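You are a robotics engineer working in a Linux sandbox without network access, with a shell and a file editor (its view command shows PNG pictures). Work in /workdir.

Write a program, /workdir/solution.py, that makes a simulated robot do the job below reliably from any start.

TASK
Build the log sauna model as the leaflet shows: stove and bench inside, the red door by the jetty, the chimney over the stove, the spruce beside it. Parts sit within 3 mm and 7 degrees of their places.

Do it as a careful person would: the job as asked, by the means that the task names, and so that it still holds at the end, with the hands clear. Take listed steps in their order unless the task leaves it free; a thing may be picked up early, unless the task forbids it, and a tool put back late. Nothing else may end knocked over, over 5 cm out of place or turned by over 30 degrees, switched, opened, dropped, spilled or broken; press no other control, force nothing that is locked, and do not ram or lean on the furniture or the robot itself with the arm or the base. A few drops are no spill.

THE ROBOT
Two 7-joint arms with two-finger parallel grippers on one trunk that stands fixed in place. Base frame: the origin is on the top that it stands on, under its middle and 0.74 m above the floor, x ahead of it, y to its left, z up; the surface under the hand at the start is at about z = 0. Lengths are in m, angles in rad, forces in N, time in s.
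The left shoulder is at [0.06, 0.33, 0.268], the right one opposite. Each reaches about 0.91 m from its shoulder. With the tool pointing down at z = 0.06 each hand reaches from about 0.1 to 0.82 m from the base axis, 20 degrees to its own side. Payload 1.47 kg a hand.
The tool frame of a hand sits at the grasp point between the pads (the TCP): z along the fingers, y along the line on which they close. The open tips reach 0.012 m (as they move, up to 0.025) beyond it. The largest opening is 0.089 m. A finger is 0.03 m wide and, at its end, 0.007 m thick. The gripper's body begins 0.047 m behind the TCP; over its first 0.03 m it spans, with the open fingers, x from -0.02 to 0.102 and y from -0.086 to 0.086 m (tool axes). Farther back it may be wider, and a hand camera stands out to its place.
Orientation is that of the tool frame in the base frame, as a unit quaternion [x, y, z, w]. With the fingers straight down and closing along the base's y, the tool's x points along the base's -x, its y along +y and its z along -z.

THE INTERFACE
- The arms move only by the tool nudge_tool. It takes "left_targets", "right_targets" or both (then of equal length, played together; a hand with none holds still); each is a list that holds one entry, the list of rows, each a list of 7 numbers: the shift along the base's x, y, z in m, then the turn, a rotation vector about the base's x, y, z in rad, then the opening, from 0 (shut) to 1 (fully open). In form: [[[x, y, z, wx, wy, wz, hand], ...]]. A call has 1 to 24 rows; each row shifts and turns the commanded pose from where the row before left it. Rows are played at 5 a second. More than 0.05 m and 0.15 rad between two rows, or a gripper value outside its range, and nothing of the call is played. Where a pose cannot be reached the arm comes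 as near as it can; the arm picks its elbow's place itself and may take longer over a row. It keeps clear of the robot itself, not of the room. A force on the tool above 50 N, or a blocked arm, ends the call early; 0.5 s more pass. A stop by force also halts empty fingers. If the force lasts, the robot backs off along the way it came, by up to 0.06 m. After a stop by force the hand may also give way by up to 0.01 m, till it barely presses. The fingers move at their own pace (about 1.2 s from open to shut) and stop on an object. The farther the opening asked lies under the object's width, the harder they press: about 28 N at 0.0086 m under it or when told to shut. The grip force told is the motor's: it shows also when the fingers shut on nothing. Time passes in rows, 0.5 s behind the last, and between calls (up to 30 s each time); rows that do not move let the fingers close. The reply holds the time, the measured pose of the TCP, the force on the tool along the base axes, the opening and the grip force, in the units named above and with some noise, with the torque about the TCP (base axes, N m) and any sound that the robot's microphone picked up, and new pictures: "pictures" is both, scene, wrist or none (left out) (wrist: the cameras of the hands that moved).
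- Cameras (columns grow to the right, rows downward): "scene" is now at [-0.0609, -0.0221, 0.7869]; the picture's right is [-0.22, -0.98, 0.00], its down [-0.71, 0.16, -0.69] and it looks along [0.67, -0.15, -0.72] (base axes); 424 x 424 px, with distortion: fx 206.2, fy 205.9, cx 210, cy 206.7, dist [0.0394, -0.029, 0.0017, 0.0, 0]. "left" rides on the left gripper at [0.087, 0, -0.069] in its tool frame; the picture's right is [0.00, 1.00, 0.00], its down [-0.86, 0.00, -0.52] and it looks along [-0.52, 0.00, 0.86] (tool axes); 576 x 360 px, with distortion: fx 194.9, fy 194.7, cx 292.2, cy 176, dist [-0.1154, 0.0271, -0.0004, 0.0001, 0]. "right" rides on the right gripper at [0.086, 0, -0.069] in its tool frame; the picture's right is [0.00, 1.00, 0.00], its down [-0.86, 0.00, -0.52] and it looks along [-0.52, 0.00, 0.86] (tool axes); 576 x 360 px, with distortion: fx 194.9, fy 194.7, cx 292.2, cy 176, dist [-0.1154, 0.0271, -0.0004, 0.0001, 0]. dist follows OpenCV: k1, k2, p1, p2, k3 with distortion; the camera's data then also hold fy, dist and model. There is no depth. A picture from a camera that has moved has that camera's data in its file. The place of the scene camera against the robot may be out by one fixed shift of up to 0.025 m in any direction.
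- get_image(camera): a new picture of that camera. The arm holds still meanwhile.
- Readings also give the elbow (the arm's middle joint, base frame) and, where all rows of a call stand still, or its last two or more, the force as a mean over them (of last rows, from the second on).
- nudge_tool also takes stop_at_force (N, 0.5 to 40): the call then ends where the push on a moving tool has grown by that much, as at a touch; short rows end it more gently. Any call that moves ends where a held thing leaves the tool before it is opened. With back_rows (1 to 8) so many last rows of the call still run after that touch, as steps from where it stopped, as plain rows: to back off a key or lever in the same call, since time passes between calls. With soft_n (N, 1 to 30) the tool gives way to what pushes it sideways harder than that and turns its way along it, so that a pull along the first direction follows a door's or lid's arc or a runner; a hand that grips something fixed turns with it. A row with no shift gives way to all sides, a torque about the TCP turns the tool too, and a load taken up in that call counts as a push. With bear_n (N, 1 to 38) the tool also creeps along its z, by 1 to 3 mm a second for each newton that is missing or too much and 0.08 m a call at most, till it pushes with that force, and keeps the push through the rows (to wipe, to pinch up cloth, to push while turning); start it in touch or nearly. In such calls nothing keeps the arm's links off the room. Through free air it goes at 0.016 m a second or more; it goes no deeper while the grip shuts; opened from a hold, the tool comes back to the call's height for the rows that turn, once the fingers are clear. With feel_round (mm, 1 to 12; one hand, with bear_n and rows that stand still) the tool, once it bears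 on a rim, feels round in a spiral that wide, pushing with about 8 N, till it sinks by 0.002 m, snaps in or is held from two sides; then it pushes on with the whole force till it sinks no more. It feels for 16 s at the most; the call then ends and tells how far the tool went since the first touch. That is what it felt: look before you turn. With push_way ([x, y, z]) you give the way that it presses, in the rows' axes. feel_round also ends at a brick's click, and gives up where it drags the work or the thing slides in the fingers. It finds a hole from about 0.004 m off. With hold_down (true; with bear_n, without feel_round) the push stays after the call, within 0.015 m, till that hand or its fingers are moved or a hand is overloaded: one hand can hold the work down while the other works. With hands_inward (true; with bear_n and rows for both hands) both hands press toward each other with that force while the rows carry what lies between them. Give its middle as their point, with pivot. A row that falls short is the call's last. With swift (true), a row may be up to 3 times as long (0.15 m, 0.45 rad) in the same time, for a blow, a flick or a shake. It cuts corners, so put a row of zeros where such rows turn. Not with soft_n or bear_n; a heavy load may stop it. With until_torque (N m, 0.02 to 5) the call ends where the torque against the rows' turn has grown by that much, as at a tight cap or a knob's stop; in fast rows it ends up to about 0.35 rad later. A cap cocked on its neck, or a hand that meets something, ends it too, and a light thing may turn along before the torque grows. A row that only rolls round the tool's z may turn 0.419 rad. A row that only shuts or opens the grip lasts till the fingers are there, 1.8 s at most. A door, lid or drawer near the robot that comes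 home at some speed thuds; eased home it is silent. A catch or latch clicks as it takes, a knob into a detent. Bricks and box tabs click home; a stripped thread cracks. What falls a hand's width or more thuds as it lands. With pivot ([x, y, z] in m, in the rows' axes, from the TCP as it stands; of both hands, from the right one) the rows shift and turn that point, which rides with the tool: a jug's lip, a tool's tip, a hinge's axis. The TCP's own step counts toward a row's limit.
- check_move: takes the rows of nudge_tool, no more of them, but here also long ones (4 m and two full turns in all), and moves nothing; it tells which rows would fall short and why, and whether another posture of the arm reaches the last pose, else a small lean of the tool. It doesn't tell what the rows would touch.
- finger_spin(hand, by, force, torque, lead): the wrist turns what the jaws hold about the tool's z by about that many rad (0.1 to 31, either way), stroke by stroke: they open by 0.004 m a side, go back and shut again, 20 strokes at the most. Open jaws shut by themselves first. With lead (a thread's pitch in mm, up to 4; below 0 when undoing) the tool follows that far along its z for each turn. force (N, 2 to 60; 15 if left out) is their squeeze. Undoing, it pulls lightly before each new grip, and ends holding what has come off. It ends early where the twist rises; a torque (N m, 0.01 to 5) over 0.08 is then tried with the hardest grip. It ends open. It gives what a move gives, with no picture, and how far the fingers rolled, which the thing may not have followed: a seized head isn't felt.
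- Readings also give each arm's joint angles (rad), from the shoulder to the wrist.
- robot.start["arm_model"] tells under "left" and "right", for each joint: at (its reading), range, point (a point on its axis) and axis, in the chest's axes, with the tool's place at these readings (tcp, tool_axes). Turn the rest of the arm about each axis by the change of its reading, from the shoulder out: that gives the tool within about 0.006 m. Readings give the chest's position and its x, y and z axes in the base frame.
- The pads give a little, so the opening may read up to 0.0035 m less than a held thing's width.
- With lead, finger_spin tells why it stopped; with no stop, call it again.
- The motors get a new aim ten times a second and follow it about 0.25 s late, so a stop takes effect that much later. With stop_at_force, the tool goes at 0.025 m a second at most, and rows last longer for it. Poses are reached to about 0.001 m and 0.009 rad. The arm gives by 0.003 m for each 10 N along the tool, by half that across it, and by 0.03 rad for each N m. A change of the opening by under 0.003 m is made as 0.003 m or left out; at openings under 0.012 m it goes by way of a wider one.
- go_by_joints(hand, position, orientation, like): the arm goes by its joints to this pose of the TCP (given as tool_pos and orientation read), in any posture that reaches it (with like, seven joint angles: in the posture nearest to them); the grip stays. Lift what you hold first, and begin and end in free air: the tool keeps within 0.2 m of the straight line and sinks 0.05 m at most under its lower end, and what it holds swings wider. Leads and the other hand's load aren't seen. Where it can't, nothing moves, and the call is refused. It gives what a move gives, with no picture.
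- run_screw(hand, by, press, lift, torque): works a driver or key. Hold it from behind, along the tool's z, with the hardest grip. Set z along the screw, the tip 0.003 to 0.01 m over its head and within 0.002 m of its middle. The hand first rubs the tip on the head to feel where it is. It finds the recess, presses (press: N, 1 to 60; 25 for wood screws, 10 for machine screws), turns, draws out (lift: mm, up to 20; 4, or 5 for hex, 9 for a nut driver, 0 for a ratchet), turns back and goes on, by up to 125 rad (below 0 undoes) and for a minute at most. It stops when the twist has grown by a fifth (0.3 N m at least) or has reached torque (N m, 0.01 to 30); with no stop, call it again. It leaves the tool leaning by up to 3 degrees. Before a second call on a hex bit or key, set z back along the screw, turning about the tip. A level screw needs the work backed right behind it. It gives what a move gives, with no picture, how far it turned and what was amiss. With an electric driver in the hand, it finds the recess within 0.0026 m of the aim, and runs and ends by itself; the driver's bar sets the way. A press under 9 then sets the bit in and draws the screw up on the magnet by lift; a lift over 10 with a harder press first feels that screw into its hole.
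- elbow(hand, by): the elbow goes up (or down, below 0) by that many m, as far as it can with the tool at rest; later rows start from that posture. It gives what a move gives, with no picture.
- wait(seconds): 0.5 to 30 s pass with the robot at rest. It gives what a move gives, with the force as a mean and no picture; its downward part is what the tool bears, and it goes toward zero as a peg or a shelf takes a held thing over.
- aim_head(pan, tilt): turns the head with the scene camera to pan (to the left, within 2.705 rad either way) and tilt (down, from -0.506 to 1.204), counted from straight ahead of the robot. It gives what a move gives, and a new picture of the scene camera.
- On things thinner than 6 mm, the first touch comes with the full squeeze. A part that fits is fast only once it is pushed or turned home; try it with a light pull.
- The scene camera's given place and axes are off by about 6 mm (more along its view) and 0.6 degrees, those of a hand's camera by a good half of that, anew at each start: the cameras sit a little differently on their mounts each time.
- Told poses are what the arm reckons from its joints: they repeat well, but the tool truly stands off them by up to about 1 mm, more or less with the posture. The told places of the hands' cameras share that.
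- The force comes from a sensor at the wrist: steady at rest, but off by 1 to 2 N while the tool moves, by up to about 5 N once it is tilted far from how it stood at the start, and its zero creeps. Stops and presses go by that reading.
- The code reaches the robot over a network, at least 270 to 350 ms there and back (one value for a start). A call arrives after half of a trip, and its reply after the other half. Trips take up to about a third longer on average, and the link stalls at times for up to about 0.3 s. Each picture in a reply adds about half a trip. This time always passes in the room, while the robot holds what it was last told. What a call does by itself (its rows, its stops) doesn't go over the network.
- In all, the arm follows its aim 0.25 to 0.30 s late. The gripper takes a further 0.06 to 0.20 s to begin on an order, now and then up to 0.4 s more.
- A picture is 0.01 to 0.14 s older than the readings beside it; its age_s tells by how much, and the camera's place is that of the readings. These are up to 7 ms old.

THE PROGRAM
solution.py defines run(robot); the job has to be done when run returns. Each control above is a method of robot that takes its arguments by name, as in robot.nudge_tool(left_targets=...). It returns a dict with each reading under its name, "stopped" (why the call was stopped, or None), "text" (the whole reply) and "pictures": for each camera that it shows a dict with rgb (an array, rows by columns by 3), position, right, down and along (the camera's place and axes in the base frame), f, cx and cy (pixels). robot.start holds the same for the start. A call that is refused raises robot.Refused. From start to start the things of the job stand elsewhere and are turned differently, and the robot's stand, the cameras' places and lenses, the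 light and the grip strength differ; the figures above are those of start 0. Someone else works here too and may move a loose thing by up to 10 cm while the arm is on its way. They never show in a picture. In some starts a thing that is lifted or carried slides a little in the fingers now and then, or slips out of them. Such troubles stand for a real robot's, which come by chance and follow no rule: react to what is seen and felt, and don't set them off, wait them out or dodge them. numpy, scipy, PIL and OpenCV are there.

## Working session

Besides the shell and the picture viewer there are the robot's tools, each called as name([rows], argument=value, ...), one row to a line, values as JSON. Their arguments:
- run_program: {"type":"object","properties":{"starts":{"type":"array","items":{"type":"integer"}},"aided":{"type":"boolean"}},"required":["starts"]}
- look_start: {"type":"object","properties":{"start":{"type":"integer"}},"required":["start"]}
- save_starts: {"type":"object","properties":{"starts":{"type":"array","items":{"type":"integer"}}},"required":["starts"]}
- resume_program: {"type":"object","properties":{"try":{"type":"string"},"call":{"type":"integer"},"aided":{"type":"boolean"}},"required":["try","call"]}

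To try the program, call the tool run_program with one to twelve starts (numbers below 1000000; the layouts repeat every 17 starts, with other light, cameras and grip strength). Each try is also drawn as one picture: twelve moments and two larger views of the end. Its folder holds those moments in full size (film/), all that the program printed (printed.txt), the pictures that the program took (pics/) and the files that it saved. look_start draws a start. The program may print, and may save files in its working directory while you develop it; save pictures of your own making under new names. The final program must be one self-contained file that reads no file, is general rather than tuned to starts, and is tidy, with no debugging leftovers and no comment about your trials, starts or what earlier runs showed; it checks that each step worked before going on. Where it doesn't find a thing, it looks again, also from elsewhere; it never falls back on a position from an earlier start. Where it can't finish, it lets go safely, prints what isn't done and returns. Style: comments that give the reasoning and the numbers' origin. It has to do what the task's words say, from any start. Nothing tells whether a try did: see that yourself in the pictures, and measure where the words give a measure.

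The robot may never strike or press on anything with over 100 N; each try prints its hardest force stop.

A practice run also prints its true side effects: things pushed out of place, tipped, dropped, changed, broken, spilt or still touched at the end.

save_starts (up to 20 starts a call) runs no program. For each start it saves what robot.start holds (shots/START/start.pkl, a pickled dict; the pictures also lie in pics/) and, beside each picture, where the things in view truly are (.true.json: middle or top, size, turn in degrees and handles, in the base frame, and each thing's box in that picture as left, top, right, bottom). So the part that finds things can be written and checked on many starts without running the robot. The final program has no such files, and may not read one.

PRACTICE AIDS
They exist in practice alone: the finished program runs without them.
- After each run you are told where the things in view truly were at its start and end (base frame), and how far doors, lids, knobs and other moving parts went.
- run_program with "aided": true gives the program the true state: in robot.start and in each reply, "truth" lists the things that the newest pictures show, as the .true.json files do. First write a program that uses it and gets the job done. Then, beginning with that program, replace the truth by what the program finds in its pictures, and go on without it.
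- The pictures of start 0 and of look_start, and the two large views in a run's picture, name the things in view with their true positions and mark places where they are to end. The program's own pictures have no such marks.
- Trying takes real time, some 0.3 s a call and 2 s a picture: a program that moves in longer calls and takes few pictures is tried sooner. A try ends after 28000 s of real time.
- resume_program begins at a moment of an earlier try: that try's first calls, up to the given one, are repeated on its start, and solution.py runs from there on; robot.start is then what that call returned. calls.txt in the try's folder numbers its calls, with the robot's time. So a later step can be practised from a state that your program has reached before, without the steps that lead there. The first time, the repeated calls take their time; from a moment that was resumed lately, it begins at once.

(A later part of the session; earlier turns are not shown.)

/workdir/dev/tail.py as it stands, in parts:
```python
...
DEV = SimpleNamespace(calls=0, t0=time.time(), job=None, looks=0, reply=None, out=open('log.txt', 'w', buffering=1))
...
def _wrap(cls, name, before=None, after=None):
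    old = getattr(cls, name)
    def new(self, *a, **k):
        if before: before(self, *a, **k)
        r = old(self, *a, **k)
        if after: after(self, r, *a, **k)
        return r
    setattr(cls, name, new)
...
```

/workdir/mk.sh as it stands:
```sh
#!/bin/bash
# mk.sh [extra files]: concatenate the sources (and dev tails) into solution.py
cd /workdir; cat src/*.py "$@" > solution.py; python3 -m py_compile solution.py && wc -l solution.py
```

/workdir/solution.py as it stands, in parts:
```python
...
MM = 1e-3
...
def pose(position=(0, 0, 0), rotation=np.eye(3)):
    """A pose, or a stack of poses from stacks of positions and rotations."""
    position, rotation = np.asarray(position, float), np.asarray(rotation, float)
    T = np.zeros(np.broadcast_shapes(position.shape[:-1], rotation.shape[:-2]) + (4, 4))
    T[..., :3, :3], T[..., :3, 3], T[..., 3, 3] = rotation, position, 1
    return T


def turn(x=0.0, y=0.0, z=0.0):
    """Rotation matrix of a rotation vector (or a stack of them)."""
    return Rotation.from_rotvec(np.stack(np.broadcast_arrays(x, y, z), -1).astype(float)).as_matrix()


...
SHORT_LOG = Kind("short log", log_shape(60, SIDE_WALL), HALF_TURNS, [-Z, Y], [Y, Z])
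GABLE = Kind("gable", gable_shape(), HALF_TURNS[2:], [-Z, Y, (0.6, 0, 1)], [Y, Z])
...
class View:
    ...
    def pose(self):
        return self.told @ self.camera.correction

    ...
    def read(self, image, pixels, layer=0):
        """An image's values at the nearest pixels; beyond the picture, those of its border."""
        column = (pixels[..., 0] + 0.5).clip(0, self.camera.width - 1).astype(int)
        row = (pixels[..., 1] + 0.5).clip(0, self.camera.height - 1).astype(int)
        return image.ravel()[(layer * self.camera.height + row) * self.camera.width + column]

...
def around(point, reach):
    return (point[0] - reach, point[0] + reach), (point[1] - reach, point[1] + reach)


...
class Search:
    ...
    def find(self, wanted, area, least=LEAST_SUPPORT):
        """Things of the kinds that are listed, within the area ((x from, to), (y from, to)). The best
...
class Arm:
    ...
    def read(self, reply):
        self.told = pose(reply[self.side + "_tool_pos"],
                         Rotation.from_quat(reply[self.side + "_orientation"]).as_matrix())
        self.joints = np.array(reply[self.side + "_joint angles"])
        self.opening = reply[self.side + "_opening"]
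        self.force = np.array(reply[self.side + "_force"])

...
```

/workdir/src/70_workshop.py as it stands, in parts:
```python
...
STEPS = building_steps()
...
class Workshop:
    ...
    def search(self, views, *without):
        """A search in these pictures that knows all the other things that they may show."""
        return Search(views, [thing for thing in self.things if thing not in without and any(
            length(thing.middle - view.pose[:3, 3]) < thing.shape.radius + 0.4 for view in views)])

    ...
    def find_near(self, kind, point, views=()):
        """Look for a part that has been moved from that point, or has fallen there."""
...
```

run_program(starts=[29,33,26,17,19,24], aided=true)

```text
start 29: the program ran to its end; ended at 122 s after 39 calls; force stops 0; side effects: none; picture: runs/012_start29/film.png
truly, at the start (base frame, m): sauna plinth middle [0.564, -0.458, 0.015], turned -178.0 degrees; model stove middle [0.714, -0.899, 0.011], turned -75.0 degrees; model sauna bench middle [0.628, -0.782, 0.025], turned -54.0 degrees; door log middle [0.657, -0.226, 0.019], turned 88.0 degrees; long log middle [0.613, -0.225, 0.019], turned 88.0 degrees; short log middle [0.71, -0.728, 0.007], turned -104.0 degrees; short log middle [0.607, -0.676, 0.019], turned 90.0 degrees; door log middle [0.569, -0.223, 0.019], turned 88.0 degrees; long log middle [0.525, -0.221, 0.019], turned 88.0 degrees; short log middle [0.561, -0.676, 0.019], turned 90.0 degrees; short log middle [0.515, -0.676, 0.019], turned 90.0 degrees; door log middle [0.481, -0.22, 0.019], turned 88.0 degrees; long log middle [0.437, -0.218, 0.019], turned 88.0 degrees; model gable middle [0.469, -0.676, 0.03], turned 90.0 degrees; model roof middle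 [0.458, -0.889, 0.039], turned -149.0 degrees; model chimney middle [0.382, -0.277, 0.03], turned -71.0 degrees
truly, at the end (base frame, m): sauna plinth middle [0.564, -0.458, 0.015], turned -178.0 degrees; model stove middle [0.714, -0.899, 0.011], turned -75.0 degrees; model sauna bench middle [0.628, -0.782, 0.025], turned -54.0 degrees; door log middle [0.657, -0.226, 0.019], turned 88.0 degrees; long log middle [0.613, -0.225, 0.019], turned 88.0 degrees; short log middle [0.71, -0.728, 0.007], turned -104.0 degrees; short log middle [0.607, -0.676, 0.019], turned 90.0 degrees; door log middle [0.569, -0.223, 0.019], turned 88.0 degrees; long log middle [0.525, -0.221, 0.019], turned 88.0 degrees; short log middle [0.561, -0.676, 0.019], turned 90.0 degrees; short log middle [0.515, -0.676, 0.019], turned 90.0 degrees; door log middle [0.481, -0.22, 0.019], turned 88.0 degrees; long log middle [0.437, -0.218, 0.019], turned 88.0 degrees; model gable middle [0.469, -0.676, 0.03], turned 90.0 degrees; model roof middle [0.458, -0.889, 0.039], turned -149.0 degrees; model chimney middle [0.382, -0.277, 0.03], turned -71.0 degrees
ile "solution.py", line 2091, in build
    self.advance(step, troubles[step])
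    ~~~~~~~~~~~~^^^^^^^^^^^^^^^^^^^^^^
  File "solution.py", line 2131, in new
    r = old(self, *a, **k)
  File "solution.py", line 2058, in advance
    self.take_stock()
    ~~~~~~~~~~~~~~~^^
  File "solution.py", line 1810, in take_stock
    self.examine(part)
    ~~~~~~~~~~~~^^^^^^
  File "solution.py", line 2131, in new
    r = old(self, *a, **k)
  File "solution.py", line 1783, in examine
    found = [part] * (part.support > least) + self.search(views).find([part.kind], around(middle, 0.025), least)
            ~~~~~~~^~~~~~~~~~~~~~~~~~~~~~~~
TypeError: can't multiply sequence by non-int of type 'numpy.bool'

end: built 0 273s cpu 57s rss 378

start 33: the program ran to its end; ended at 125 s after 39 calls; force stops 0; side effects: none; picture: runs/012_start33/film.png
truly, at the start (base frame, m): sauna plinth middle [0.54, -0.454, 0.015], turned 96.0 degrees; model sauna bench middle [0.617, -0.771, 0.025], turned 67.0 degrees; door log middle [0.67, -0.215, 0.019], turned 90.0 degrees; long log middle [0.626, -0.215, 0.019], turned 90.0 degrees; short log middle [0.695, -0.716, 0.016], turned -61.0 degrees; short log middle [0.607, -0.676, 0.019], turned 90.0 degrees; door log middle [0.582, -0.215, 0.019], turned 90.0 degrees; long log middle [0.538, -0.215, 0.019], turned 90.0 degrees; short log middle [0.561, -0.676, 0.019], turned 90.0 degrees; short log middle [0.515, -0.676, 0.019], turned 90.0 degrees; door log middle [0.494, -0.215, 0.019], turned 90.0 degrees; long log middle [0.45, -0.215, 0.019], turned 90.0 degrees; model gable middle [0.469, -0.676, 0.03], turned 90.0 degrees; model roof middle [0.391, -0.868, 0.035], turned 160.0 degrees; model chimney middle [0.405, -0.26, 0.03], turned 90.0 degrees; model spruce middle [0.405, -0.175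, 0.043], turned 90.0 degrees
truly, at the end (base frame, m): sauna plinth middle [0.54, -0.454, 0.015], turned 96.0 degrees; model stove middle [0.71, -0.886, 0.018], turned 175.0 degrees; model sauna bench middle [0.617, -0.771, 0.025], turned 67.0 degrees; door log middle [0.67, -0.215, 0.019], turned 90.0 degrees; long log middle [0.626, -0.215, 0.019], turned 90.0 degrees; short log middle [0.695, -0.716, 0.016], turned -61.0 degrees; short log middle [0.607, -0.676, 0.019], turned 90.0 degrees; door log middle [0.582, -0.215, 0.019], turned 90.0 degrees; long log middle [0.538, -0.215, 0.019], turned 90.0 degrees; short log middle [0.561, -0.676, 0.019], turned 90.0 degrees; short log middle [0.515, -0.676, 0.019], turned 90.0 degrees; door log middle [0.494, -0.215, 0.019], turned 90.0 degrees; long log middle [0.45, -0.215, 0.019], turned 90.0 degrees; model gable middle [0.469, -0.676, 0.03], turned 90.0 degrees; model gable middle [0.36, -0.689, 0.009], turned 85.0 degrees; model roof middle [0.391, -0.868, 0.035], turned 160.0 degrees
ile "solution.py", line 2091, in build
    self.advance(step, troubles[step])
    ~~~~~~~~~~~~^^^^^^^^^^^^^^^^^^^^^^
  File "solution.py", line 2131, in new
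    r = old(self, *a, **k)
  File "solution.py", line 2058, in advance
    self.take_stock()
    ~~~~~~~~~~~~~~~^^
  File "solution.py", line 1810, in take_stock
    self.examine(part)
    ~~~~~~~~~~~~^^^^^^
  File "solution.py", line 2131, in new
    r = old(self, *a, **k)
  File "solution.py", line 1783, in examine
    found = [part] * (part.support > least) + self.search(views).find([part.kind], around(middle, 0.025), least)
            ~~~~~~~^~~~~~~~~~~~~~~~~~~~~~~~
TypeError: can't multiply sequence by non-int of type 'numpy.bool'

end: built 0 339s cpu 83s rss 379

start 26: the program ran to its end; ended at 150 s after 52 calls; force stops 0; side effects: none; picture: runs/012_start26/film.png
truly, at the start (base frame, m): sauna plinth middle [0.579, -0.156, 0.015], turned 27.0 degrees; model stove middle [0.613, -0.591, 0.027], turned -52.0 degrees; model sauna bench middle [0.658, -0.52, 0.025], turned 58.0 degrees; door log middle [0.67, 0.085, 0.019], turned 90.0 degrees; long log middle [0.626, 0.085, 0.019], turned 90.0 degrees; short log middle [0.71, -0.379, 0.007], turned -92.0 degrees; short log middle [0.607, -0.376, 0.019], turned 90.0 degrees; door log middle [0.582, 0.085, 0.019], turned 90.0 degrees; long log middle [0.538, 0.085, 0.019], turned 90.0 degrees; short log middle [0.561, -0.376, 0.019], turned 90.0 degrees; short log middle [0.515, -0.376, 0.019], turned 90.0 degrees; door log middle [0.494, 0.085, 0.019], turned 90.0 degrees; long log middle [0.45, 0.085, 0.019], turned 90.0 degrees; model gable middle [0.469, -0.376, 0.03], turned 90.0 degrees; model gable middle [0.423, -0.376, 0.03], turned 90.0 degrees; model roof middle [0.457, -0.57, 0.039], turned 66.0 degrees
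truly, at the end (base frame, m): sauna plinth middle [0.579, -0.156, 0.015], turned 27.0 degrees; model stove middle [0.613, -0.591, 0.027], turned -52.0 degrees; model sauna bench middle [0.658, -0.52, 0.025], turned 58.0 degrees; door log middle [0.67, 0.085, 0.019], turned 90.0 degrees; long log middle [0.626, 0.085, 0.019], turned 90.0 degrees; short log middle [0.71, -0.379, 0.007], turned -92.0 degrees; short log middle [0.607, -0.376, 0.019], turned 90.0 degrees; door log middle [0.582, 0.085, 0.019], turned 90.0 degrees; long log middle [0.538, 0.085, 0.019], turned 90.0 degrees; short log middle [0.561, -0.376, 0.019], turned 90.0 degrees; short log middle [0.515, -0.376, 0.019], turned 90.0 degrees; door log middle [0.494, 0.085, 0.019], turned 90.0 degrees; long log middle [0.45, 0.085, 0.019], turned 90.0 degrees; model gable middle [0.469, -0.376, 0.03], turned 90.0 degrees; model gable middle [0.423, -0.376, 0.03], turned 90.0 degrees; model roof middle [0.457, -0.57, 0.039], turned 66.0 degrees
ile "solution.py", line 2091, in build
    self.advance(step, troubles[step])
    ~~~~~~~~~~~~^^^^^^^^^^^^^^^^^^^^^^
  File "solution.py", line 2131, in new
    r = old(self, *a, **k)
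  File "solution.py", line 2058, in advance
    self.take_stock()
    ~~~~~~~~~~~~~~~^^
  File "solution.py", line 1810, in take_stock
    self.examine(part)
    ~~~~~~~~~~~~^^^^^^
  File "solution.py", line 2131, in new
    r = old(self, *a, **k)
  File "solution.py", line 1783, in examine
    found = [part] * (part.support > least) + self.search(views).find([part.kind], around(middle, 0.025), least)
            ~~~~~~~^~~~~~~~~~~~~~~~~~~~~~~~
TypeError: can't multiply sequence by non-int of type 'numpy.bool'

end: built 0 325s cpu 77s rss 380

start 17: the program ran to its end; ended at 150 s after 49 calls; force stops 0; side effects: none; picture: runs/012_start17/film.png
truly, at the start (base frame, m): sauna plinth middle [0.486, -0.16, 0.015], turned 87.0 degrees; model stove middle [0.671, -0.539, 0.027], turned -178.0 degrees; model sauna bench middle [0.621, -0.489, 0.025], turned 103.0 degrees; door log middle [0.67, 0.085, 0.019], turned 90.0 degrees; long log middle [0.626, 0.085, 0.019], turned 90.0 degrees; short log middle [0.648, -0.331, 0.019], turned -83.0 degrees; short log middle [0.601, -0.376, 0.019], turned 91.0 degrees; door log middle [0.582, 0.085, 0.019], turned 90.0 degrees; long log middle [0.538, 0.085, 0.019], turned 90.0 degrees; short log middle [0.555, -0.377, 0.019], turned 91.0 degrees; short log middle [0.509, -0.378, 0.019], turned 91.0 degrees; door log middle [0.494, 0.085, 0.019], turned 90.0 degrees; long log middle [0.45, 0.085, 0.019], turned 90.0 degrees; model gable middle [0.463, -0.379, 0.03], turned 91.0 degrees; model gable middle [0.417, -0.38, 0.03], turned 91.0 degrees; model roof middle [0.39, -0.57, 0.035], turned 88.0 degrees
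truly, at the end (base frame, m): sauna plinth middle [0.486, -0.16, 0.015], turned 87.0 degrees; model stove middle [0.671, -0.539, 0.027], turned -178.0 degrees; model sauna bench middle [0.621, -0.489, 0.025], turned 103.0 degrees; door log middle [0.67, 0.085, 0.019], turned 90.0 degrees; long log middle [0.626, 0.085, 0.019], turned 90.0 degrees; short log middle [0.648, -0.331, 0.019], turned -83.0 degrees; short log middle [0.601, -0.376, 0.019], turned 91.0 degrees; door log middle [0.582, 0.085, 0.019], turned 90.0 degrees; long log middle [0.538, 0.085, 0.019], turned 90.0 degrees; short log middle [0.555, -0.377, 0.019], turned 91.0 degrees; short log middle [0.509, -0.378, 0.019], turned 91.0 degrees; door log middle [0.494, 0.085, 0.019], turned 90.0 degrees; long log middle [0.45, 0.085, 0.019], turned 90.0 degrees; model gable middle [0.463, -0.379, 0.03], turned 91.0 degrees; model gable middle [0.417, -0.38, 0.03], turned 91.0 degrees; model roof middle [0.39, -0.57, 0.035], turned 88.0 degrees
ile "solution.py", line 2091, in build
    self.advance(step, troubles[step])
    ~~~~~~~~~~~~^^^^^^^^^^^^^^^^^^^^^^
  File "solution.py", line 2131, in new
    r = old(self, *a, **k)
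  File "solution.py", line 2058, in advance
    self.take_stock()
    ~~~~~~~~~~~~~~~^^
  File "solution.py", line 1810, in take_stock
    self.examine(part)
    ~~~~~~~~~~~~^^^^^^
  File "solution.py", line 2131, in new
    r = old(self, *a, **k)
  File "solution.py", line 1783, in examine
    found = [part] * (part.support > least) + self.search(views).find([part.kind], around(middle, 0.025), least)
            ~~~~~~~^~~~~~~~~~~~~~~~~~~~~~~~
TypeError: can't multiply sequence by non-int of type 'numpy.bool'

end: built 0 339s cpu 69s rss 380

start 19: the program ran to its end; ended at 125 s after 39 calls; force stops 0; side effects: none; picture: runs/012_start19/film.png
truly, at the start (base frame, m): sauna plinth middle [0.589, -0.444, 0.015], turned -15.0 degrees; model stove middle [0.722, -0.874, 0.011], turned 13.0 degrees; model sauna bench middle [0.622, -0.782, 0.025], turned 100.0 degrees; door log middle [0.67, -0.215, 0.019], turned 90.0 degrees; long log middle [0.626, -0.215, 0.019], turned 90.0 degrees; short log middle [0.653, -0.676, 0.019], turned 90.0 degrees; short log middle [0.607, -0.676, 0.019], turned 90.0 degrees; door log middle [0.582, -0.215, 0.019], turned 90.0 degrees; long log middle [0.538, -0.215, 0.019], turned 90.0 degrees; short log middle [0.561, -0.676, 0.019], turned 90.0 degrees; short log middle [0.515, -0.676, 0.019], turned 90.0 degrees; door log middle [0.494, -0.215, 0.019], turned 90.0 degrees; long log middle [0.45, -0.215, 0.019], turned 90.0 degrees; model gable middle [0.469, -0.676, 0.03], turned 90.0 degrees; model gable middle [0.423, -0.676, 0.03], turned 90.0 degrees; model chimney middle [0.405, -0.26, 0.03], turned 90.0 degrees
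truly, at the end (base frame, m): sauna plinth middle [0.589, -0.444, 0.015], turned -15.0 degrees; model stove middle [0.722, -0.874, 0.011], turned 13.0 degrees; model sauna bench middle [0.622, -0.782, 0.025], turned 100.0 degrees; door log middle [0.67, -0.215, 0.019], turned 90.0 degrees; long log middle [0.626, -0.215, 0.019], turned 90.0 degrees; short log middle [0.653, -0.676, 0.019], turned 90.0 degrees; short log middle [0.607, -0.676, 0.019], turned 90.0 degrees; door log middle [0.582, -0.215, 0.019], turned 90.0 degrees; long log middle [0.538, -0.215, 0.019], turned 90.0 degrees; short log middle [0.561, -0.676, 0.019], turned 90.0 degrees; short log middle [0.515, -0.676, 0.019], turned 90.0 degrees; door log middle [0.494, -0.215, 0.019], turned 90.0 degrees; long log middle [0.45, -0.215, 0.019], turned 90.0 degrees; model gable middle [0.469, -0.676, 0.03], turned 90.0 degrees; model gable middle [0.423, -0.676, 0.03], turned 90.0 degrees; model roof middle [0.47, -0.867, 0.039], turned -41.0 degrees
ile "solution.py", line 2091, in build
    self.advance(step, troubles[step])
    ~~~~~~~~~~~~^^^^^^^^^^^^^^^^^^^^^^
  File "solution.py", line 2131, in new
    r = old(self, *a, **k)
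  File "solution.py", line 2058, in advance
    self.take_stock()
    ~~~~~~~~~~~~~~~^^
  File "solution.py", line 1810, in take_stock
    self.examine(part)
    ~~~~~~~~~~~~^^^^^^
  File "solution.py", line 2131, in new
    r = old(self, *a, **k)
  File "solution.py", line 1783, in examine
    found = [part] * (part.support > least) + self.search(views).find([part.kind], around(middle, 0.025), least)
            ~~~~~~~^~~~~~~~~~~~~~~~~~~~~~~~
TypeError: can't multiply sequence by non-int of type 'numpy.bool'

end: built 0 305s cpu 68s rss 380

start 24: the program ran to its end; ended at 150 s after 50 calls; force stops 0; side effects: none; picture: runs/012_start24/film.png
truly, at the start (base frame, m): sauna plinth middle [0.47, 0.131, 0.015], turned 90.0 degrees; model stove middle [0.688, -0.344, 0.018], turned -41.0 degrees; model sauna bench middle [0.701, -0.27, 0.021], turned -70.0 degrees; door log middle [0.683, 0.4, 0.018], turned -115.0 degrees; long log middle [0.618, 0.372, 0.019], turned 89.0 degrees; short log middle [0.696, -0.023, 0.016], turned -127.0 degrees; short log middle [0.602, -0.059, 0.019], turned -79.0 degrees; door log middle [0.574, 0.372, 0.019], turned 89.0 degrees; long log middle [0.53, 0.373, 0.019], turned 89.0 degrees; short log middle [0.561, -0.076, 0.019], turned 90.0 degrees; short log middle [0.515, -0.076, 0.019], turned 90.0 degrees; door log middle [0.486, 0.373, 0.019], turned 89.0 degrees; long log middle [0.442, 0.374, 0.019], turned 89.0 degrees; model gable middle [0.469, -0.076, 0.03], turned 90.0 degrees; model gable middle [0.423, -0.076, 0.03], turned 90.0 degrees; model roof middle [0.43, -0.307, 0.035], turned 170.0 degrees
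truly, at the end (base frame, m): sauna plinth middle [0.47, 0.131, 0.015], turned 90.0 degrees; model stove middle [0.688, -0.344, 0.018], turned -41.0 degrees; model sauna bench middle [0.701, -0.27, 0.021], turned -70.0 degrees; door log middle [0.683, 0.4, 0.018], turned -115.0 degrees; long log middle [0.618, 0.372, 0.019], turned 89.0 degrees; short log middle [0.696, -0.023, 0.016], turned -127.0 degrees; short log middle [0.602, -0.059, 0.019], turned -79.0 degrees; door log middle [0.574, 0.372, 0.019], turned 89.0 degrees; long log middle [0.53, 0.373, 0.019], turned 89.0 degrees; short log middle [0.561, -0.076, 0.019], turned 90.0 degrees; short log middle [0.515, -0.076, 0.019], turned 90.0 degrees; model gable middle [0.469, -0.076, 0.03], turned 90.0 degrees; model gable middle [0.423, -0.076, 0.03], turned 90.0 degrees; model roof middle [0.43, -0.307, 0.035], turned 170.0 degrees; gable board middle [0.535, -0.165, 0.005], turned 90.0 degrees; cream mailer left inner wall middle [0.37, -0.311, -0.173], turned to 0.0 degrees (shut 90.0, open 0.0)
truly, parts that move: cream mailer left inner wall turns from 90 (shut) to 0 (open) degrees: 0 at the start, 0 to 0 on the way, 0 at the end
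ile "solution.py", line 2091, in build
    self.advance(step, troubles[step])
    ~~~~~~~~~~~~^^^^^^^^^^^^^^^^^^^^^^
  File "solution.py", line 2131, in new
    r = old(self, *a, **k)
  File "solution.py", line 2058, in advance
    self.take_stock()
    ~~~~~~~~~~~~~~~^^
  File "solution.py", line 1810, in take_stock
    self.examine(part)
    ~~~~~~~~~~~~^^^^^^
  File "solution.py", line 2131, in new
    r = old(self, *a, **k)
  File "solution.py", line 1783, in examine
    found = [part] * (part.support > least) + self.search(views).find([part.kind], around(middle, 0.025), least)
            ~~~~~~~^~~~~~~~~~~~~~~~~~~~~~~~
TypeError: can't multiply sequence by non-int of type 'numpy.bool'

end: built 0 350s cpu 74s rss 379
```

```bash
cd /workdir; python - <<'E'
p='src/70_workshop.py'; s=open(p).read()
s=s.replace("""        found = [part] * (part.support > least) + self.search(views).find([part.kind], around(middle, 0.025), least)
        if not found:
            return self.find_near(part.kind, middle, views)
        best = max(found, key=lambda thing: thing.support)
""","""        found = self.search(views).find([part.kind], around(middle, 0.025), least)
        best = max([part, *found], key=lambda thing: thing.support)
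        if best.support < least:
            return self.find_near(part.kind, middle, views)
""")
open(p,'w').write(s)
E
cat > dev/hook.py <<'E'
STEPS[:] = [(SHORT_LOG, pose(np.array([62, -5, 29.8]) * MM, turn(z=np.pi / 2))), STEPS[1], (GABLE, pose(np.array([-104, 18, 20]) * MM, turn(z=np.pi / 2)))]
_plan = plan
def plan(parts, *a, **k):
    DEV.chosen = getattr(DEV, 'chosen', {})
    old = DEV.chosen.get(parts[0].kind)
    return _plan([min(parts, key=lambda t: abs(t.pose[2, 2]) - 0.5 * (t is old))], *a, **k)
_wrap(_Builder, 'take', before=lambda j, m: DEV.chosen.update({m.part.kind: m.part}))
LIMIT = 1300
E
./mk.sh dev/tail.py; python -m py_compile solution.py; for s in 29 33; do grep -v '      \. ' runs/012_start$s/log.txt | head -32 | cut -c1-130; done | grep -v 'log \[' 
```

```text
2197 solution.py
[0 0s]  == step 0 bench 0
[7 39s]    sweep; missing 17 ['bench', 'stove', 'long log']
[15 84s]    calibrated right [-1.396 -0.986 -0.446 -5.062  6.122 -4.13 ] plinth [566, -456, 15] yaw -178 tilt 0 s0.00
[33 228s]      table [480, -296, 0] yaw 0 tilt 0 s0.00 0
[33 228s]      leaflet [246, -527, 130] yaw 3 tilt 0 s0.48 0
[33 228s]      narrow tray [525, -218, 4] yaw 178 tilt 0 s0.66 0
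[33 228s]      wide tray [537, -765, 4] yaw -180 tilt 0 s0.43 0
[33 228s]      plinth [566, -456, 15] yaw -178 tilt 0 s0.00 0
[33 228s]      roof [459, -888, 38] yaw -149 tilt 4 s0.33 0
[33 228s]      bench [629, -781, 25] yaw -54 tilt 0 s0.83 0
[33 228s]      gable [470, -675, 30] yaw -90 tilt 0 s0.77 0
[33 228s]      gable [361, -598, 6] yaw 76 tilt 90 s0.75 0
[33 228s]      spruce [389, -185, 41] yaw 29 tilt 0 s0.52 0
[33 228s]      chimney [383, -275, 29] yaw 18 tilt 0 s0.75 0
[33 228s]      stove [716, -897, 11] yaw -145 tilt 90 s0.64 0
[33 228s]    examine roof [459, -888, 38] yaw -149 tilt 4 s0.33
[39 273s]    confirm True roof [459, -888, 38] yaw -149 tilt 5 s0.40 [-0.3 -0.2 -0.2  0.7 -0.6 -1. ] 0
[39 273s] ile "solution.py", line 2091, in build
    self.advance(step, troubles[step])
    ~~~~~~~~~~~~^^^^^^^^^^^^^^^^^^^^^^
  File "solution.py", line 2131, in new
    r = old(self, *a, **k)
[0 0s]  == step 0 bench 0
[7 41s]    sweep; missing 17 ['bench', 'stove', 'long log']
[15 92s]    calibrated right [-1.039 -0.432  7.191  2.798  5.714 -5.293] plinth [539, -453, 15] yaw 96 tilt 0 s0.00
[33 297s]      table [465, -295, 0] yaw 0 tilt 0 s0.00 0
[33 297s]      leaflet [258, -490, 130] yaw -2 tilt 0 s0.32 0
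[33 297s]      narrow tray [536, -212, 4] yaw 180 tilt 0 s0.57 0
[33 297s]      wide tray [534, -765, 4] yaw -180 tilt 0 s0.40 0
[33 297s]      plinth [539, -453, 15] yaw 96 tilt 0 s0.00 0
[33 297s]      roof [391, -866, 35] yaw 161 tilt 4 s0.46 0
[33 297s]      bench [616, -770, 25] yaw 66 tilt 0 s0.79 0
[33 297s]      gable [468, -675, 30] yaw -90 tilt 0 s0.73 0
[33 297s]      gable [358, -688, 9] yaw 87 tilt 90 s0.56 0
[33 297s]      spruce [404, -174, 40] yaw -4 tilt 0 s0.43 0
[33 297s]      chimney [404, -259, 30] yaw 93 tilt 0 s0.65 0
[33 297s]      stove [709, -885, 18] yaw 86 tilt 0 s0.53 0
[33 297s]    examine roof [391, -866, 35] yaw 161 tilt 4 s0.46
[39 339s]    confirm True roof [391, -866, 34] yaw 160 tilt 4 s0.56 [-0.6 -0.2 -1.2  0.4  9.5 -6.8] 0
[39 339s] ile "solution.py", line 2091, in build
    self.advance(step, troubles[step])
    ~~~~~~~~~~~~^^^^^^^^^^^^^^^^^^^^^^
  File "solution.py", line 2131, in new
    r = old(self, *a, **k)
```

run_program(starts=[29,33], aided=true)

```text
start 29: the program ran to its end; ended at 446 s after 173 calls; force stops 0; side effects: sauna short0 is still touched; picture: runs/013_start29/film.png
truly, at the start (base frame, m): sauna plinth middle [0.564, -0.458, 0.015], turned -178.0 degrees; model stove middle [0.714, -0.899, 0.011], turned -75.0 degrees; model sauna bench middle [0.628, -0.782, 0.025], turned -54.0 degrees; door log middle [0.657, -0.226, 0.019], turned 88.0 degrees; long log middle [0.613, -0.225, 0.019], turned 88.0 degrees; short log middle [0.71, -0.728, 0.007], turned -104.0 degrees; short log middle [0.607, -0.676, 0.019], turned 90.0 degrees; door log middle [0.569, -0.223, 0.019], turned 88.0 degrees; long log middle [0.525, -0.221, 0.019], turned 88.0 degrees; short log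 middle [0.561, -0.676, 0.019], turned 90.0 degrees; short log middle [0.515, -0.676, 0.019], turned 90.0 degrees; door log middle [0.481, -0.22, 0.019], turned 88.0 degrees; long log middle [0.437, -0.218, 0.019], turned 88.0 degrees; model gable middle [0.469, -0.676, 0.03], turned 90.0 degrees; model roof middle [0.458, -0.889, 0.039], turned -149.0 degrees; model chimney middle [0.382, -0.277, 0.03], turned -71.0 degrees
truly, at the end (base frame, m): sauna plinth middle [0.564, -0.458, 0.015], turned -178.0 degrees; model stove middle [0.714, -0.899, 0.011], turned -75.0 degrees; model sauna bench middle [0.628, -0.782, 0.025], turned -54.0 degrees; door log middle [0.657, -0.226, 0.019], turned 88.0 degrees; long log middle [0.613, -0.225, 0.019], turned 88.0 degrees; short log middle [0.716, -0.677, 0.134], turned -96.0 degrees; short log middle [0.607, -0.676, 0.019], turned 90.0 degrees; door log middle [0.569, -0.223, 0.019], turned 88.0 degrees; long log middle [0.525, -0.221, 0.019], turned 88.0 degrees; short log middle [0.561, -0.676, 0.019], turned 90.0 degrees; short log middle [0.515, -0.676, 0.019], turned 90.0 degrees; door log middle [0.481, -0.22, 0.019], turned 88.0 degrees; long log middle [0.437, -0.218, 0.019], turned 88.0 degrees; model gable middle [0.469, -0.676, 0.03], turned 90.0 degrees; model gable middle [0.36, -0.6, 0.007], turned -104.0 degrees; model roof middle [0.458, -0.889, 0.039], turned -149.0 degrees
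Trying again, since the robot refused a move: it found no way there; nothing moved.
Trying again, since the robot refused a move: it found no way there; nothing moved.
Trying again, since the robot refused a move: it found no way there; nothing moved.
Trying again, since the robot refused a move: it found no way there; nothing moved.
Trying again, since the robot refused a move: it found no way there; nothing moved.
Trying again, since the robot refused a move: it found no way there; nothing moved.
Trying again, since the robot refused a move: it found no way there; nothing moved.
Trying again, since the robot refused a move: it found no way there; nothing moved.
Trying again, since the robot refused a move: it found no way there; nothing moved.
Trying again, since the robot refused a move: it found no way there; nothing moved.
Trying again, since the robot refused a move: it found no way there; nothing moved.
Trying again, since the robot refused a move: it found no way there; nothing moved.
Trying again, since the robot refused a move: it found no way there; nothing moved.
Trying again, since the robot refused a move: it found no way there; nothing moved.
Not in place: bench, stove, door log
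end: built 0 562s cpu 91s rss 496

start 33: the program ran to its end; ended at 1004 s after 347 calls; force stops 0; side effects: none; picture: runs/013_start33/film.png
truly, at the start (base frame, m): sauna plinth middle [0.54, -0.454, 0.015], turned 96.0 degrees; model sauna bench middle [0.617, -0.771, 0.025], turned 67.0 degrees; door log middle [0.67, -0.215, 0.019], turned 90.0 degrees; long log middle [0.626, -0.215, 0.019], turned 90.0 degrees; short log middle [0.695, -0.716, 0.016], turned -61.0 degrees; short log middle [0.607, -0.676, 0.019], turned 90.0 degrees; door log middle [0.582, -0.215, 0.019], turned 90.0 degrees; long log middle [0.538, -0.215, 0.019], turned 90.0 degrees; short log middle [0.561, -0.676, 0.019], turned 90.0 degrees; short log middle [0.515, -0.676, 0.019], turned 90.0 degrees; door log middle [0.494, -0.215, 0.019], turned 90.0 degrees; long log middle [0.45, -0.215, 0.019], turned 90.0 degrees; model gable middle [0.469, -0.676, 0.03], turned 90.0 degrees; model roof middle [0.391, -0.868, 0.035], turned 160.0 degrees; model chimney middle [0.405, -0.26, 0.03], turned 90.0 degrees; model spruce middle [0.405, -0.175, 0.043], turned 90.0 degrees
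truly, at the end (base frame, m): sauna plinth middle [0.54, -0.454, 0.015], turned 96.0 degrees; model stove middle [0.71, -0.886, 0.018], turned 175.0 degrees; model sauna bench middle [0.618, -0.771, 0.025], turned 67.0 degrees; door log middle [0.676, -0.212, 0.019], turned 91.0 degrees; long log middle [0.632, -0.213, 0.019], turned 91.0 degrees; short log middle [0.537, -0.391, 0.031], turned -174.0 degrees; short log middle [0.608, -0.676, 0.019], turned 90.0 degrees; door log middle [0.588, -0.214, 0.019], turned 91.0 degrees; long log middle [0.544, -0.214, 0.019], turned 91.0 degrees; short log middle [0.562, -0.676, 0.019], turned 90.0 degrees; short log middle [0.516, -0.676, 0.019], turned 90.0 degrees; door log middle [0.501, -0.215, 0.019], turned 91.0 degrees; long log middle [0.457, -0.216, 0.019], turned 91.0 degrees; model gable middle [0.47, -0.676, 0.03], turned 90.0 degrees; model roof middle [0.392, -0.868, 0.035], turned 160.0 degrees; model chimney middle [0.413, -0.262, 0.03], turned 91.0 degrees
Trying again, since the hand met something on its way down.
Trying again, since the hand met something on its way down.
Trying again, since the hand met something on its way down.
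Trying again, since the hand met something on its way down.
Trying again, since the hand met something on its way down.
Trying again, since stopped in row 9 (right hand): the arm was blocked (upper arm on something outside); the commanded pose is now the measured one.
Trying again, since stopped (right hand): the arm was blocked (upper arm on something outside); the commanded pose is now the measured one.
Trying again, since stopped in row 2 (right hand): the arm was blocked (upper arm on something outside); the commanded pose is now the measured one.
Trying again, since the fingers did not get hold of the stove.
Trying again, since the fingers did not get hold of the stove.
Trying again, since the fingers did not get hold of the stove.
Trying again, since the fingers did not get hold of the stove.
Trying again, since the fingers did not get hold of the stove.
Trying again, since the fingers did not get hold of the stove.
Trying again, since the fingers did not get hold of the stove.
Trying again, since the fingers did not get hold of the stove.
^^^^^^^^^^
  File "solution.py", line 1500, in slide
    stopped = self.play(rows[first:first + 24], **({"stop_at_force": touch} if touch else {}))["stopped"]
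              ~~~~~~~~~^^^^^^^^^^^^^^^^^^^^^^^^^^^^^^^^^^^^^^^^^^^^^^^^^^^^^^^^^^^^^^^^^^^^^^^
  File "solution.py", line 1489, in play
    return self.call("nudge_tool", **{self.side + "_targets": [rows]}, **options)
           ~~~~~~~~~^^^^^^^^^^^^^^^^^^^^^^^^^^^^^^^^^^^^^^^^^^^^^^^^^^^^^^^^^^^^^
  File "solution.py", line 1482, in call
    self.read(reply)
    ~~~~~~~~~^^^^^^^
  File "solution.py", line 2147, in _readw
    if time.time() - DEV.t0 > LIMIT: raise _Over
                                     ^^^^^^^^^^^
<run_path>._Over

end: built 1 1301s cpu 266s rss 566
```

```bash
cd /workdir; cat > dev/lg.sh <<'E'
#!/bin/sh
# lg.sh RUN FROM TO [all]: log lines between call numbers
awk -v a=$2 -v b=$3 -v all=$4 '{n=substr($1,2)+0; if(n>=a && n<=b && (all!="" || $3!=".")) print}' /workdir/runs/$1/log.txt | sed 's/\] */] /; s/  */ /g; s/ [0-9]*s\]/]/' | cut -c1-${W:-150}
E
chmod +x dev/lg.sh; dev/lg.sh 013_start29 60 173 | head -40; echo; dev/lg.sh 013_start33 60 260
```

```text
[65] confirm True short log [712, -727, 7] yaw 76 tilt 90 s0.73 [-0.5 -0.1 -0.2 1.8 -1.5 -3. ] 0
[65] note examine short log [712, -727, 7] yaw 76 tilt 90 s0.73
[65] == step 0 bench 0
[65] drag right short log [712, -727, 7] yaw 76 tilt 90 s0.73 20 to short log [720, -695, 7] yaw 103 tilt 90 s0.00
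[69] confirm True short log [712, -727, 7] yaw 76 tilt 90 s0.74 [ 0.4 -0. 0.2 -0.3 -0.1 2.2] 0
[73] examine short log [712, -727, 7] yaw 76 tilt 90 s0.74
[86] confirm True short log [712, -727, 7] yaw 76 tilt 90 s0.72 [-0.2 -0.1 -0.4 0. -2. -3. ] 0
[86] note examine short log [712, -727, 7] yaw 76 tilt 90 s0.72
[86] == step 0 bench 0
[86] drag right short log [712, -727, 7] yaw 76 tilt 90 s0.72 20 to short log [720, -687, 7] yaw 112 tilt 90 s0.00
[90] confirm True short log [712, -727, 7] yaw 76 tilt 90 s0.76 [ 0.3 -0. 0.2 0. 0.3 2.2] 0
[95] examine short log [712, -727, 7] yaw 76 tilt 90 s0.76
[108] confirm True short log [712, -727, 7] yaw 76 tilt 90 s0.73 [-0.3 0. -0.3 0.8 -1.2 -1.1] 0
[108] note examine short log [712, -727, 7] yaw 76 tilt 90 s0.73
[108] == step 0 bench 0
[108] drag right short log [712, -727, 7] yaw 76 tilt 90 s0.73 20 to short log [720, -671, 7] yaw 112 tilt 90 s0.00
[112] confirm True short log [712, -727, 7] yaw 76 tilt 90 s0.74 [ 0.1 -0.3 0.4 -0. -0.1 2.8] 0
[118] examine short log [720, -674, 9] yaw 112 tilt 90 s0.74
[131] confirm False short log [720, -674, 9] yaw 112 tilt 90 s0.05 [0. 0. 0. 0. 0. 0.] 0
[131] note examine short log [718, -676, 7] yaw 85 tilt 90 s0.79
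[131] == step 0 bench 0
[146] calibrated left [ 0.156 -0.583 -3.594 3.526 1.513 3.56 ] plinth [563, -460, 15] yaw -178 tilt 0 s0.00
[146] == step 0 bench 0
[146] take right short log [718, -676, 7] yaw 85 tilt 90 s0.79 cost 27.8 final True handover True slant [30, 60] grip [-15. 26. -0.] w 20
[151] confirm True short log [718, -676, 7] yaw -95 tilt 90 s0.81 [-0.3 0.1 0.1 1. -0.5 0.6] 0
[158] load 0.89 0.89 [-0.2 -0.2 -0.1 0.7 -1.5 0. ] [-0.1 -0.2 -0.3 1.7 -2. 0.3] 19.6
[159] Trying again, since the robot refused a move: it found no way there; nothing moved.
[159] == step 0 bench 1
[159] unload right short log False False
[159] Trying again, since the robot refused a move: it found no way there; nothing moved.
[159] == step 0 bench 2
[159] unload right short log False False
[159] Trying again, since the robot refused a move: it found no way there; nothing moved.
[159] == step 0 bench 3
[159] unload right short log False False
[159] Trying again, since the robot refused a move: it found no way there; nothing moved.
[159] == step 0 bench 4
[159] unload right short log False False
[159] Trying again, since the robot refused a move: it found no way there; nothing moved.
[159] == step 0 bench 5

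[60] Trying again, since stopped (right hand): the arm was blocked (upper arm on something outside); the commanded pose is now the measured one.
[60] == step 0 bench 7
[66] sweep; missing 0 []
[84] table [464, -315, 0] yaw 0 tilt 0 s0.00 0
[84] leaflet [265, -496, 130] yaw -4 tilt 0 s0.30 0
[84] narrow tray [536, -211, 4] yaw -0 tilt 0 s0.56 0
[84] wide tray [534, -765, 4] yaw 0 tilt 0 s0.36 0
[84] plinth [538, -453, 15] yaw 96 tilt 0 s0.00 0
[84] roof [391, -866, 35] yaw 161 tilt 4 s0.48 0
[84] long log [625, -214, 18] yaw 90 tilt 0 s0.78 -0.73
[84] long log [537, -214, 18] yaw 90 tilt 0 s0.73 -0.77
[84] long log [449, -214, 19] yaw 90 tilt 0 s0.63 -0.65
[84] door log [581, -214, 19] yaw 90 tilt 0 s0.63 0.58
[84] door log [493, -214, 18] yaw 90 tilt 1 s0.60 0.42
[84] door log [670, -214, 18] yaw 90 tilt 0 s0.59 0.26
[84] bench [616, -770, 24] yaw 66 tilt 0 s0.80 0
[84] short log [514, -675, 18] yaw 90 tilt 0 s0.72 0
[84] gable [468, -675, 30] yaw -90 tilt 0 s0.72 0
[84] short log [606, -675, 18] yaw 90 tilt 0 s0.71 0
[84] short log [694, -715, 16] yaw 119 tilt 6 s0.67 0
[84] short log [560, -675, 18] yaw 90 tilt 1 s0.63 0
[84] gable [358, -688, 9] yaw 86 tilt 91 s0.56 0
[84] spruce [405, -173, 41] yaw -7 tilt 0 s0.42 0
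[84] chimney [404, -259, 30] yaw 91 tilt 0 s0.66 0
[84] stove [709, -885, 17] yaw 87 tilt 0 s0.53 0
[84] examine roof [391, -866, 35] yaw 161 tilt 4 s0.48
[90] confirm True roof [391, -866, 34] yaw 160 tilt 4 s0.57 [-0.2 0.1 -0.8 3.2 2.2 -5. ] 0
[90] note examine roof [391, -866, 34] yaw 160 tilt 4 s0.58
[90] examine spruce [405, -173, 41] yaw -7 tilt 0 s0.42
[96] confirm False spruce [405, -173, 41] yaw -7 tilt 0 s0.26 [0. 0. 0. 0. 0. 0.] 0
[96] note examine spruce [405, -173, 41] yaw -7 tilt 0 s0.26
[96] examine stove [709, -885, 17] yaw 87 tilt 0 s0.53
[101] Trying again, since stopped in row 2 (right hand): the arm was blocked (upper arm on something outside); the commanded pose is now the measured 
[101] == step 0 bench 8
[101] examine stove [709, -885, 17] yaw 87 tilt 0 s0.53
[113] confirm True stove [709, -885, 17] yaw 84 tilt 1 s0.47 [ 0.6 0. 0.1 -1.2 -4.7 -43.5] 0
[113] note examine stove [709, -885, 17] yaw 85 tilt 1 s0.47
[113] take right short log [694, -715, 16] yaw 119 tilt 6 s0.67 cost 4.4 final True handover False slant [24, 30] grip [18. -0. 31.] w 14
[117] confirm True short log [694, -714, 17] yaw 119 tilt 6 s0.62 [ 0. 0.8 1.3 -2.9 -1. 7. ] 0
[124] load 0.7 0.74 [-0.1 0.2 -0. 7.1 -0.5 4.6] [-0.8 0.2 0.6 9.3 -3.3 6.7] 14.1
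[128] load 0.72 0.69 [-0. -0. 0. 2.3 -1.3 0.9] [-0.4 -0. 0.5 3.1 -1.5 1.8] 14.1
[128] plinth 0.91 [ 0.6 0.2 0. -0. 0. -0.1]
[132] short 0.4 [ 0.1 0.4 0.4 -4. 4.9 -1.3] [-1.1 -0.6 3.1]
[136] let go 0.93 [-0.1 0.9 0.2 0.6 -4.3 -5.3]
[136] == step 1 stove 0
[136] take right stove [709, -885, 17] yaw 85 tilt 1 s0.47 cost 8.0 final True handover False slant [46, 45] grip [-0. 23. 40.] w 22
[140] confirm True stove [711, -885, 17] yaw 84 tilt 1 s0.32 [ 1.7 -0.1 -0.1 0.2 -0.7 -1.8] 0
[143] examine stove [711, -885, 17] yaw 84 tilt 1 s0.32
[155] confirm True stove [709, -885, 17] yaw 85 tilt 1 s0.48 [-1.8 0. 0.6 -3.7 -2.1 3.6] 0
[155] note examine stove [709, -885, 17] yaw 85 tilt 1 s0.49
[155] Trying again, since the fingers did not get hold of the stove.
[155] == step 1 stove 1
[155] take right stove [709, -885, 17] yaw 85 tilt 1 s0.49 cost 7.9 final True handover False slant [46, 45] grip [-0. 23. 40.] w 22
[159] confirm True stove [711, -885, 17] yaw 83 tilt 1 s0.35 [ 1.5 -0.2 -0.5 1.2 0.6 -25.8] 0
[162] examine stove [711, -885, 17] yaw 83 tilt 1 s0.35
[174] confirm True stove [709, -885, 17] yaw 84 tilt 1 s0.48 [-1.5 0.2 0.6 -1. -1.6 20.8] 0
[174] note examine stove [709, -885, 17] yaw -6 tilt 1 s0.50
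[174] Trying again, since the fingers did not get hold of the stove.
[174] == step 1 stove 2
[174] take right stove [709, -885, 17] yaw -6 tilt 1 s0.50 cost 8.1 final True handover False slant [46, 45] grip [-23. -0. 40.] w 22
[178] confirm True stove [711, -885, 17] yaw -7 tilt 1 s0.29 [ 1.9 -0.1 -0.4 1. -0.8 -23.9] 0
[181] examine stove [711, -885, 17] yaw -7 tilt 1 s0.29
[193] confirm True stove [709, -885, 17] yaw -6 tilt 1 s0.52 [-1.7 0.2 0.4 -3.4 -2. 24.3] 0
[193] note examine stove [709, -885, 17] yaw -6 tilt 0 s0.53
[193] Trying again, since the fingers did not get hold of the stove.
[193] == step 1 stove 3
[193] take right stove [709, -885, 17] yaw -6 tilt 0 s0.53 cost 8.1 final True handover False slant [45, 45] grip [-23. -0. 40.] w 22
[197] confirm True stove [711, -885, 17] yaw -7 tilt 0 s0.29 [ 1.5 -0.1 0. 0.4 -0.2 -31.4] 0
[200] examine stove [711, -885, 17] yaw -7 tilt 0 s0.29
[212] confirm True stove [709, -885, 17] yaw -5 tilt 1 s0.51 [-1.3 -0. -0. -3.4 -2.4 36.1] 0
[212] note examine stove [709, -885, 17] yaw -5 tilt 1 s0.51
[212] Trying again, since the fingers did not get hold of the stove.
[212] == step 1 stove 4
[212] take right stove [709, -885, 17] yaw -5 tilt 1 s0.51 cost 8.8 final True handover False slant [45, 45] grip [-23. -0. 40.] w 22
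[216] confirm True stove [710, -885, 17] yaw -5 tilt 1 s0.48 [ 0.3 0.2 0.5 -0.1 -0.2 3. ] 0
[219] examine stove [710, -885, 17] yaw -5 tilt 1 s0.48
[231] confirm True stove [709, -885, 17] yaw -5 tilt 1 s0.52 [-0.3 -0.4 -0.5 -2.5 -3.2 -4.7] 0
[231] note examine stove [709, -885, 17] yaw -6 tilt 0 s0.53
[231] Trying again, since the fingers did not get hold of the stove.
[231] == step 1 stove 5
[237] sweep; missing 0 []
[255] table [465, -303, 0] yaw 0 tilt 0 s0.00 0
[255] leaflet [280, -508, 130] yaw -7 tilt 0 s0.31 0
[255] narrow tray [543, -211, 4] yaw 1 tilt 0 s0.51 0
[255] wide tray [535, -766, 4] yaw -0 tilt 0 s0.42 0
[255] plinth [539, -453, 15] yaw 96 tilt 0 s0.00 0
[255] short log [537, -390, 31] yaw 6 tilt 0 s0.93 0
[255] roof [391, -866, 35] yaw 160 tilt 4 s0.48 0
[255] long log [632, -212, 19] yaw 91 tilt 0 s0.82 -0.8
[255] door log [587, -213, 18] yaw 91 tilt 0 s0.69 0.57
[255] long log [544, -213, 18] yaw 91 tilt 0 s0.68 -0.75
[255] door log [499, -214, 18] yaw 91 tilt 1 s0.64 0.34
[255] long log [456, -215, 18] yaw 91 tilt 0 s0.61 -0.67
[255] door log [676, -211, 18] yaw 91 tilt 0 s0.57 0.32
[255] bench [617, -770, 25] yaw 66 tilt 0 s0.77 0
[255] short log [515, -675, 19] yaw 90 tilt 0 s0.70 0
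[255] gable [364, -695, 7] yaw 90 tilt 90 s0.70 0
[255] gable [469, -675, 30] yaw 90 tilt 0 s0.70 0
[255] short log [607, -676, 19] yaw 90 tilt 0 s0.69 0
[255] short log [561, -675, 19] yaw 90 tilt 1 s0.63 0
[255] spruce [411, -176, 41] yaw 3 tilt 0 s0.42 0
[255] chimney [412, -261, 30] yaw -1 tilt 0 s0.62 0
[255] stove [709, -885, 17] yaw 87 tilt 0 s0.52 0
[255] examine roof [391, -866, 35] yaw 160 tilt 4 s0.48
```

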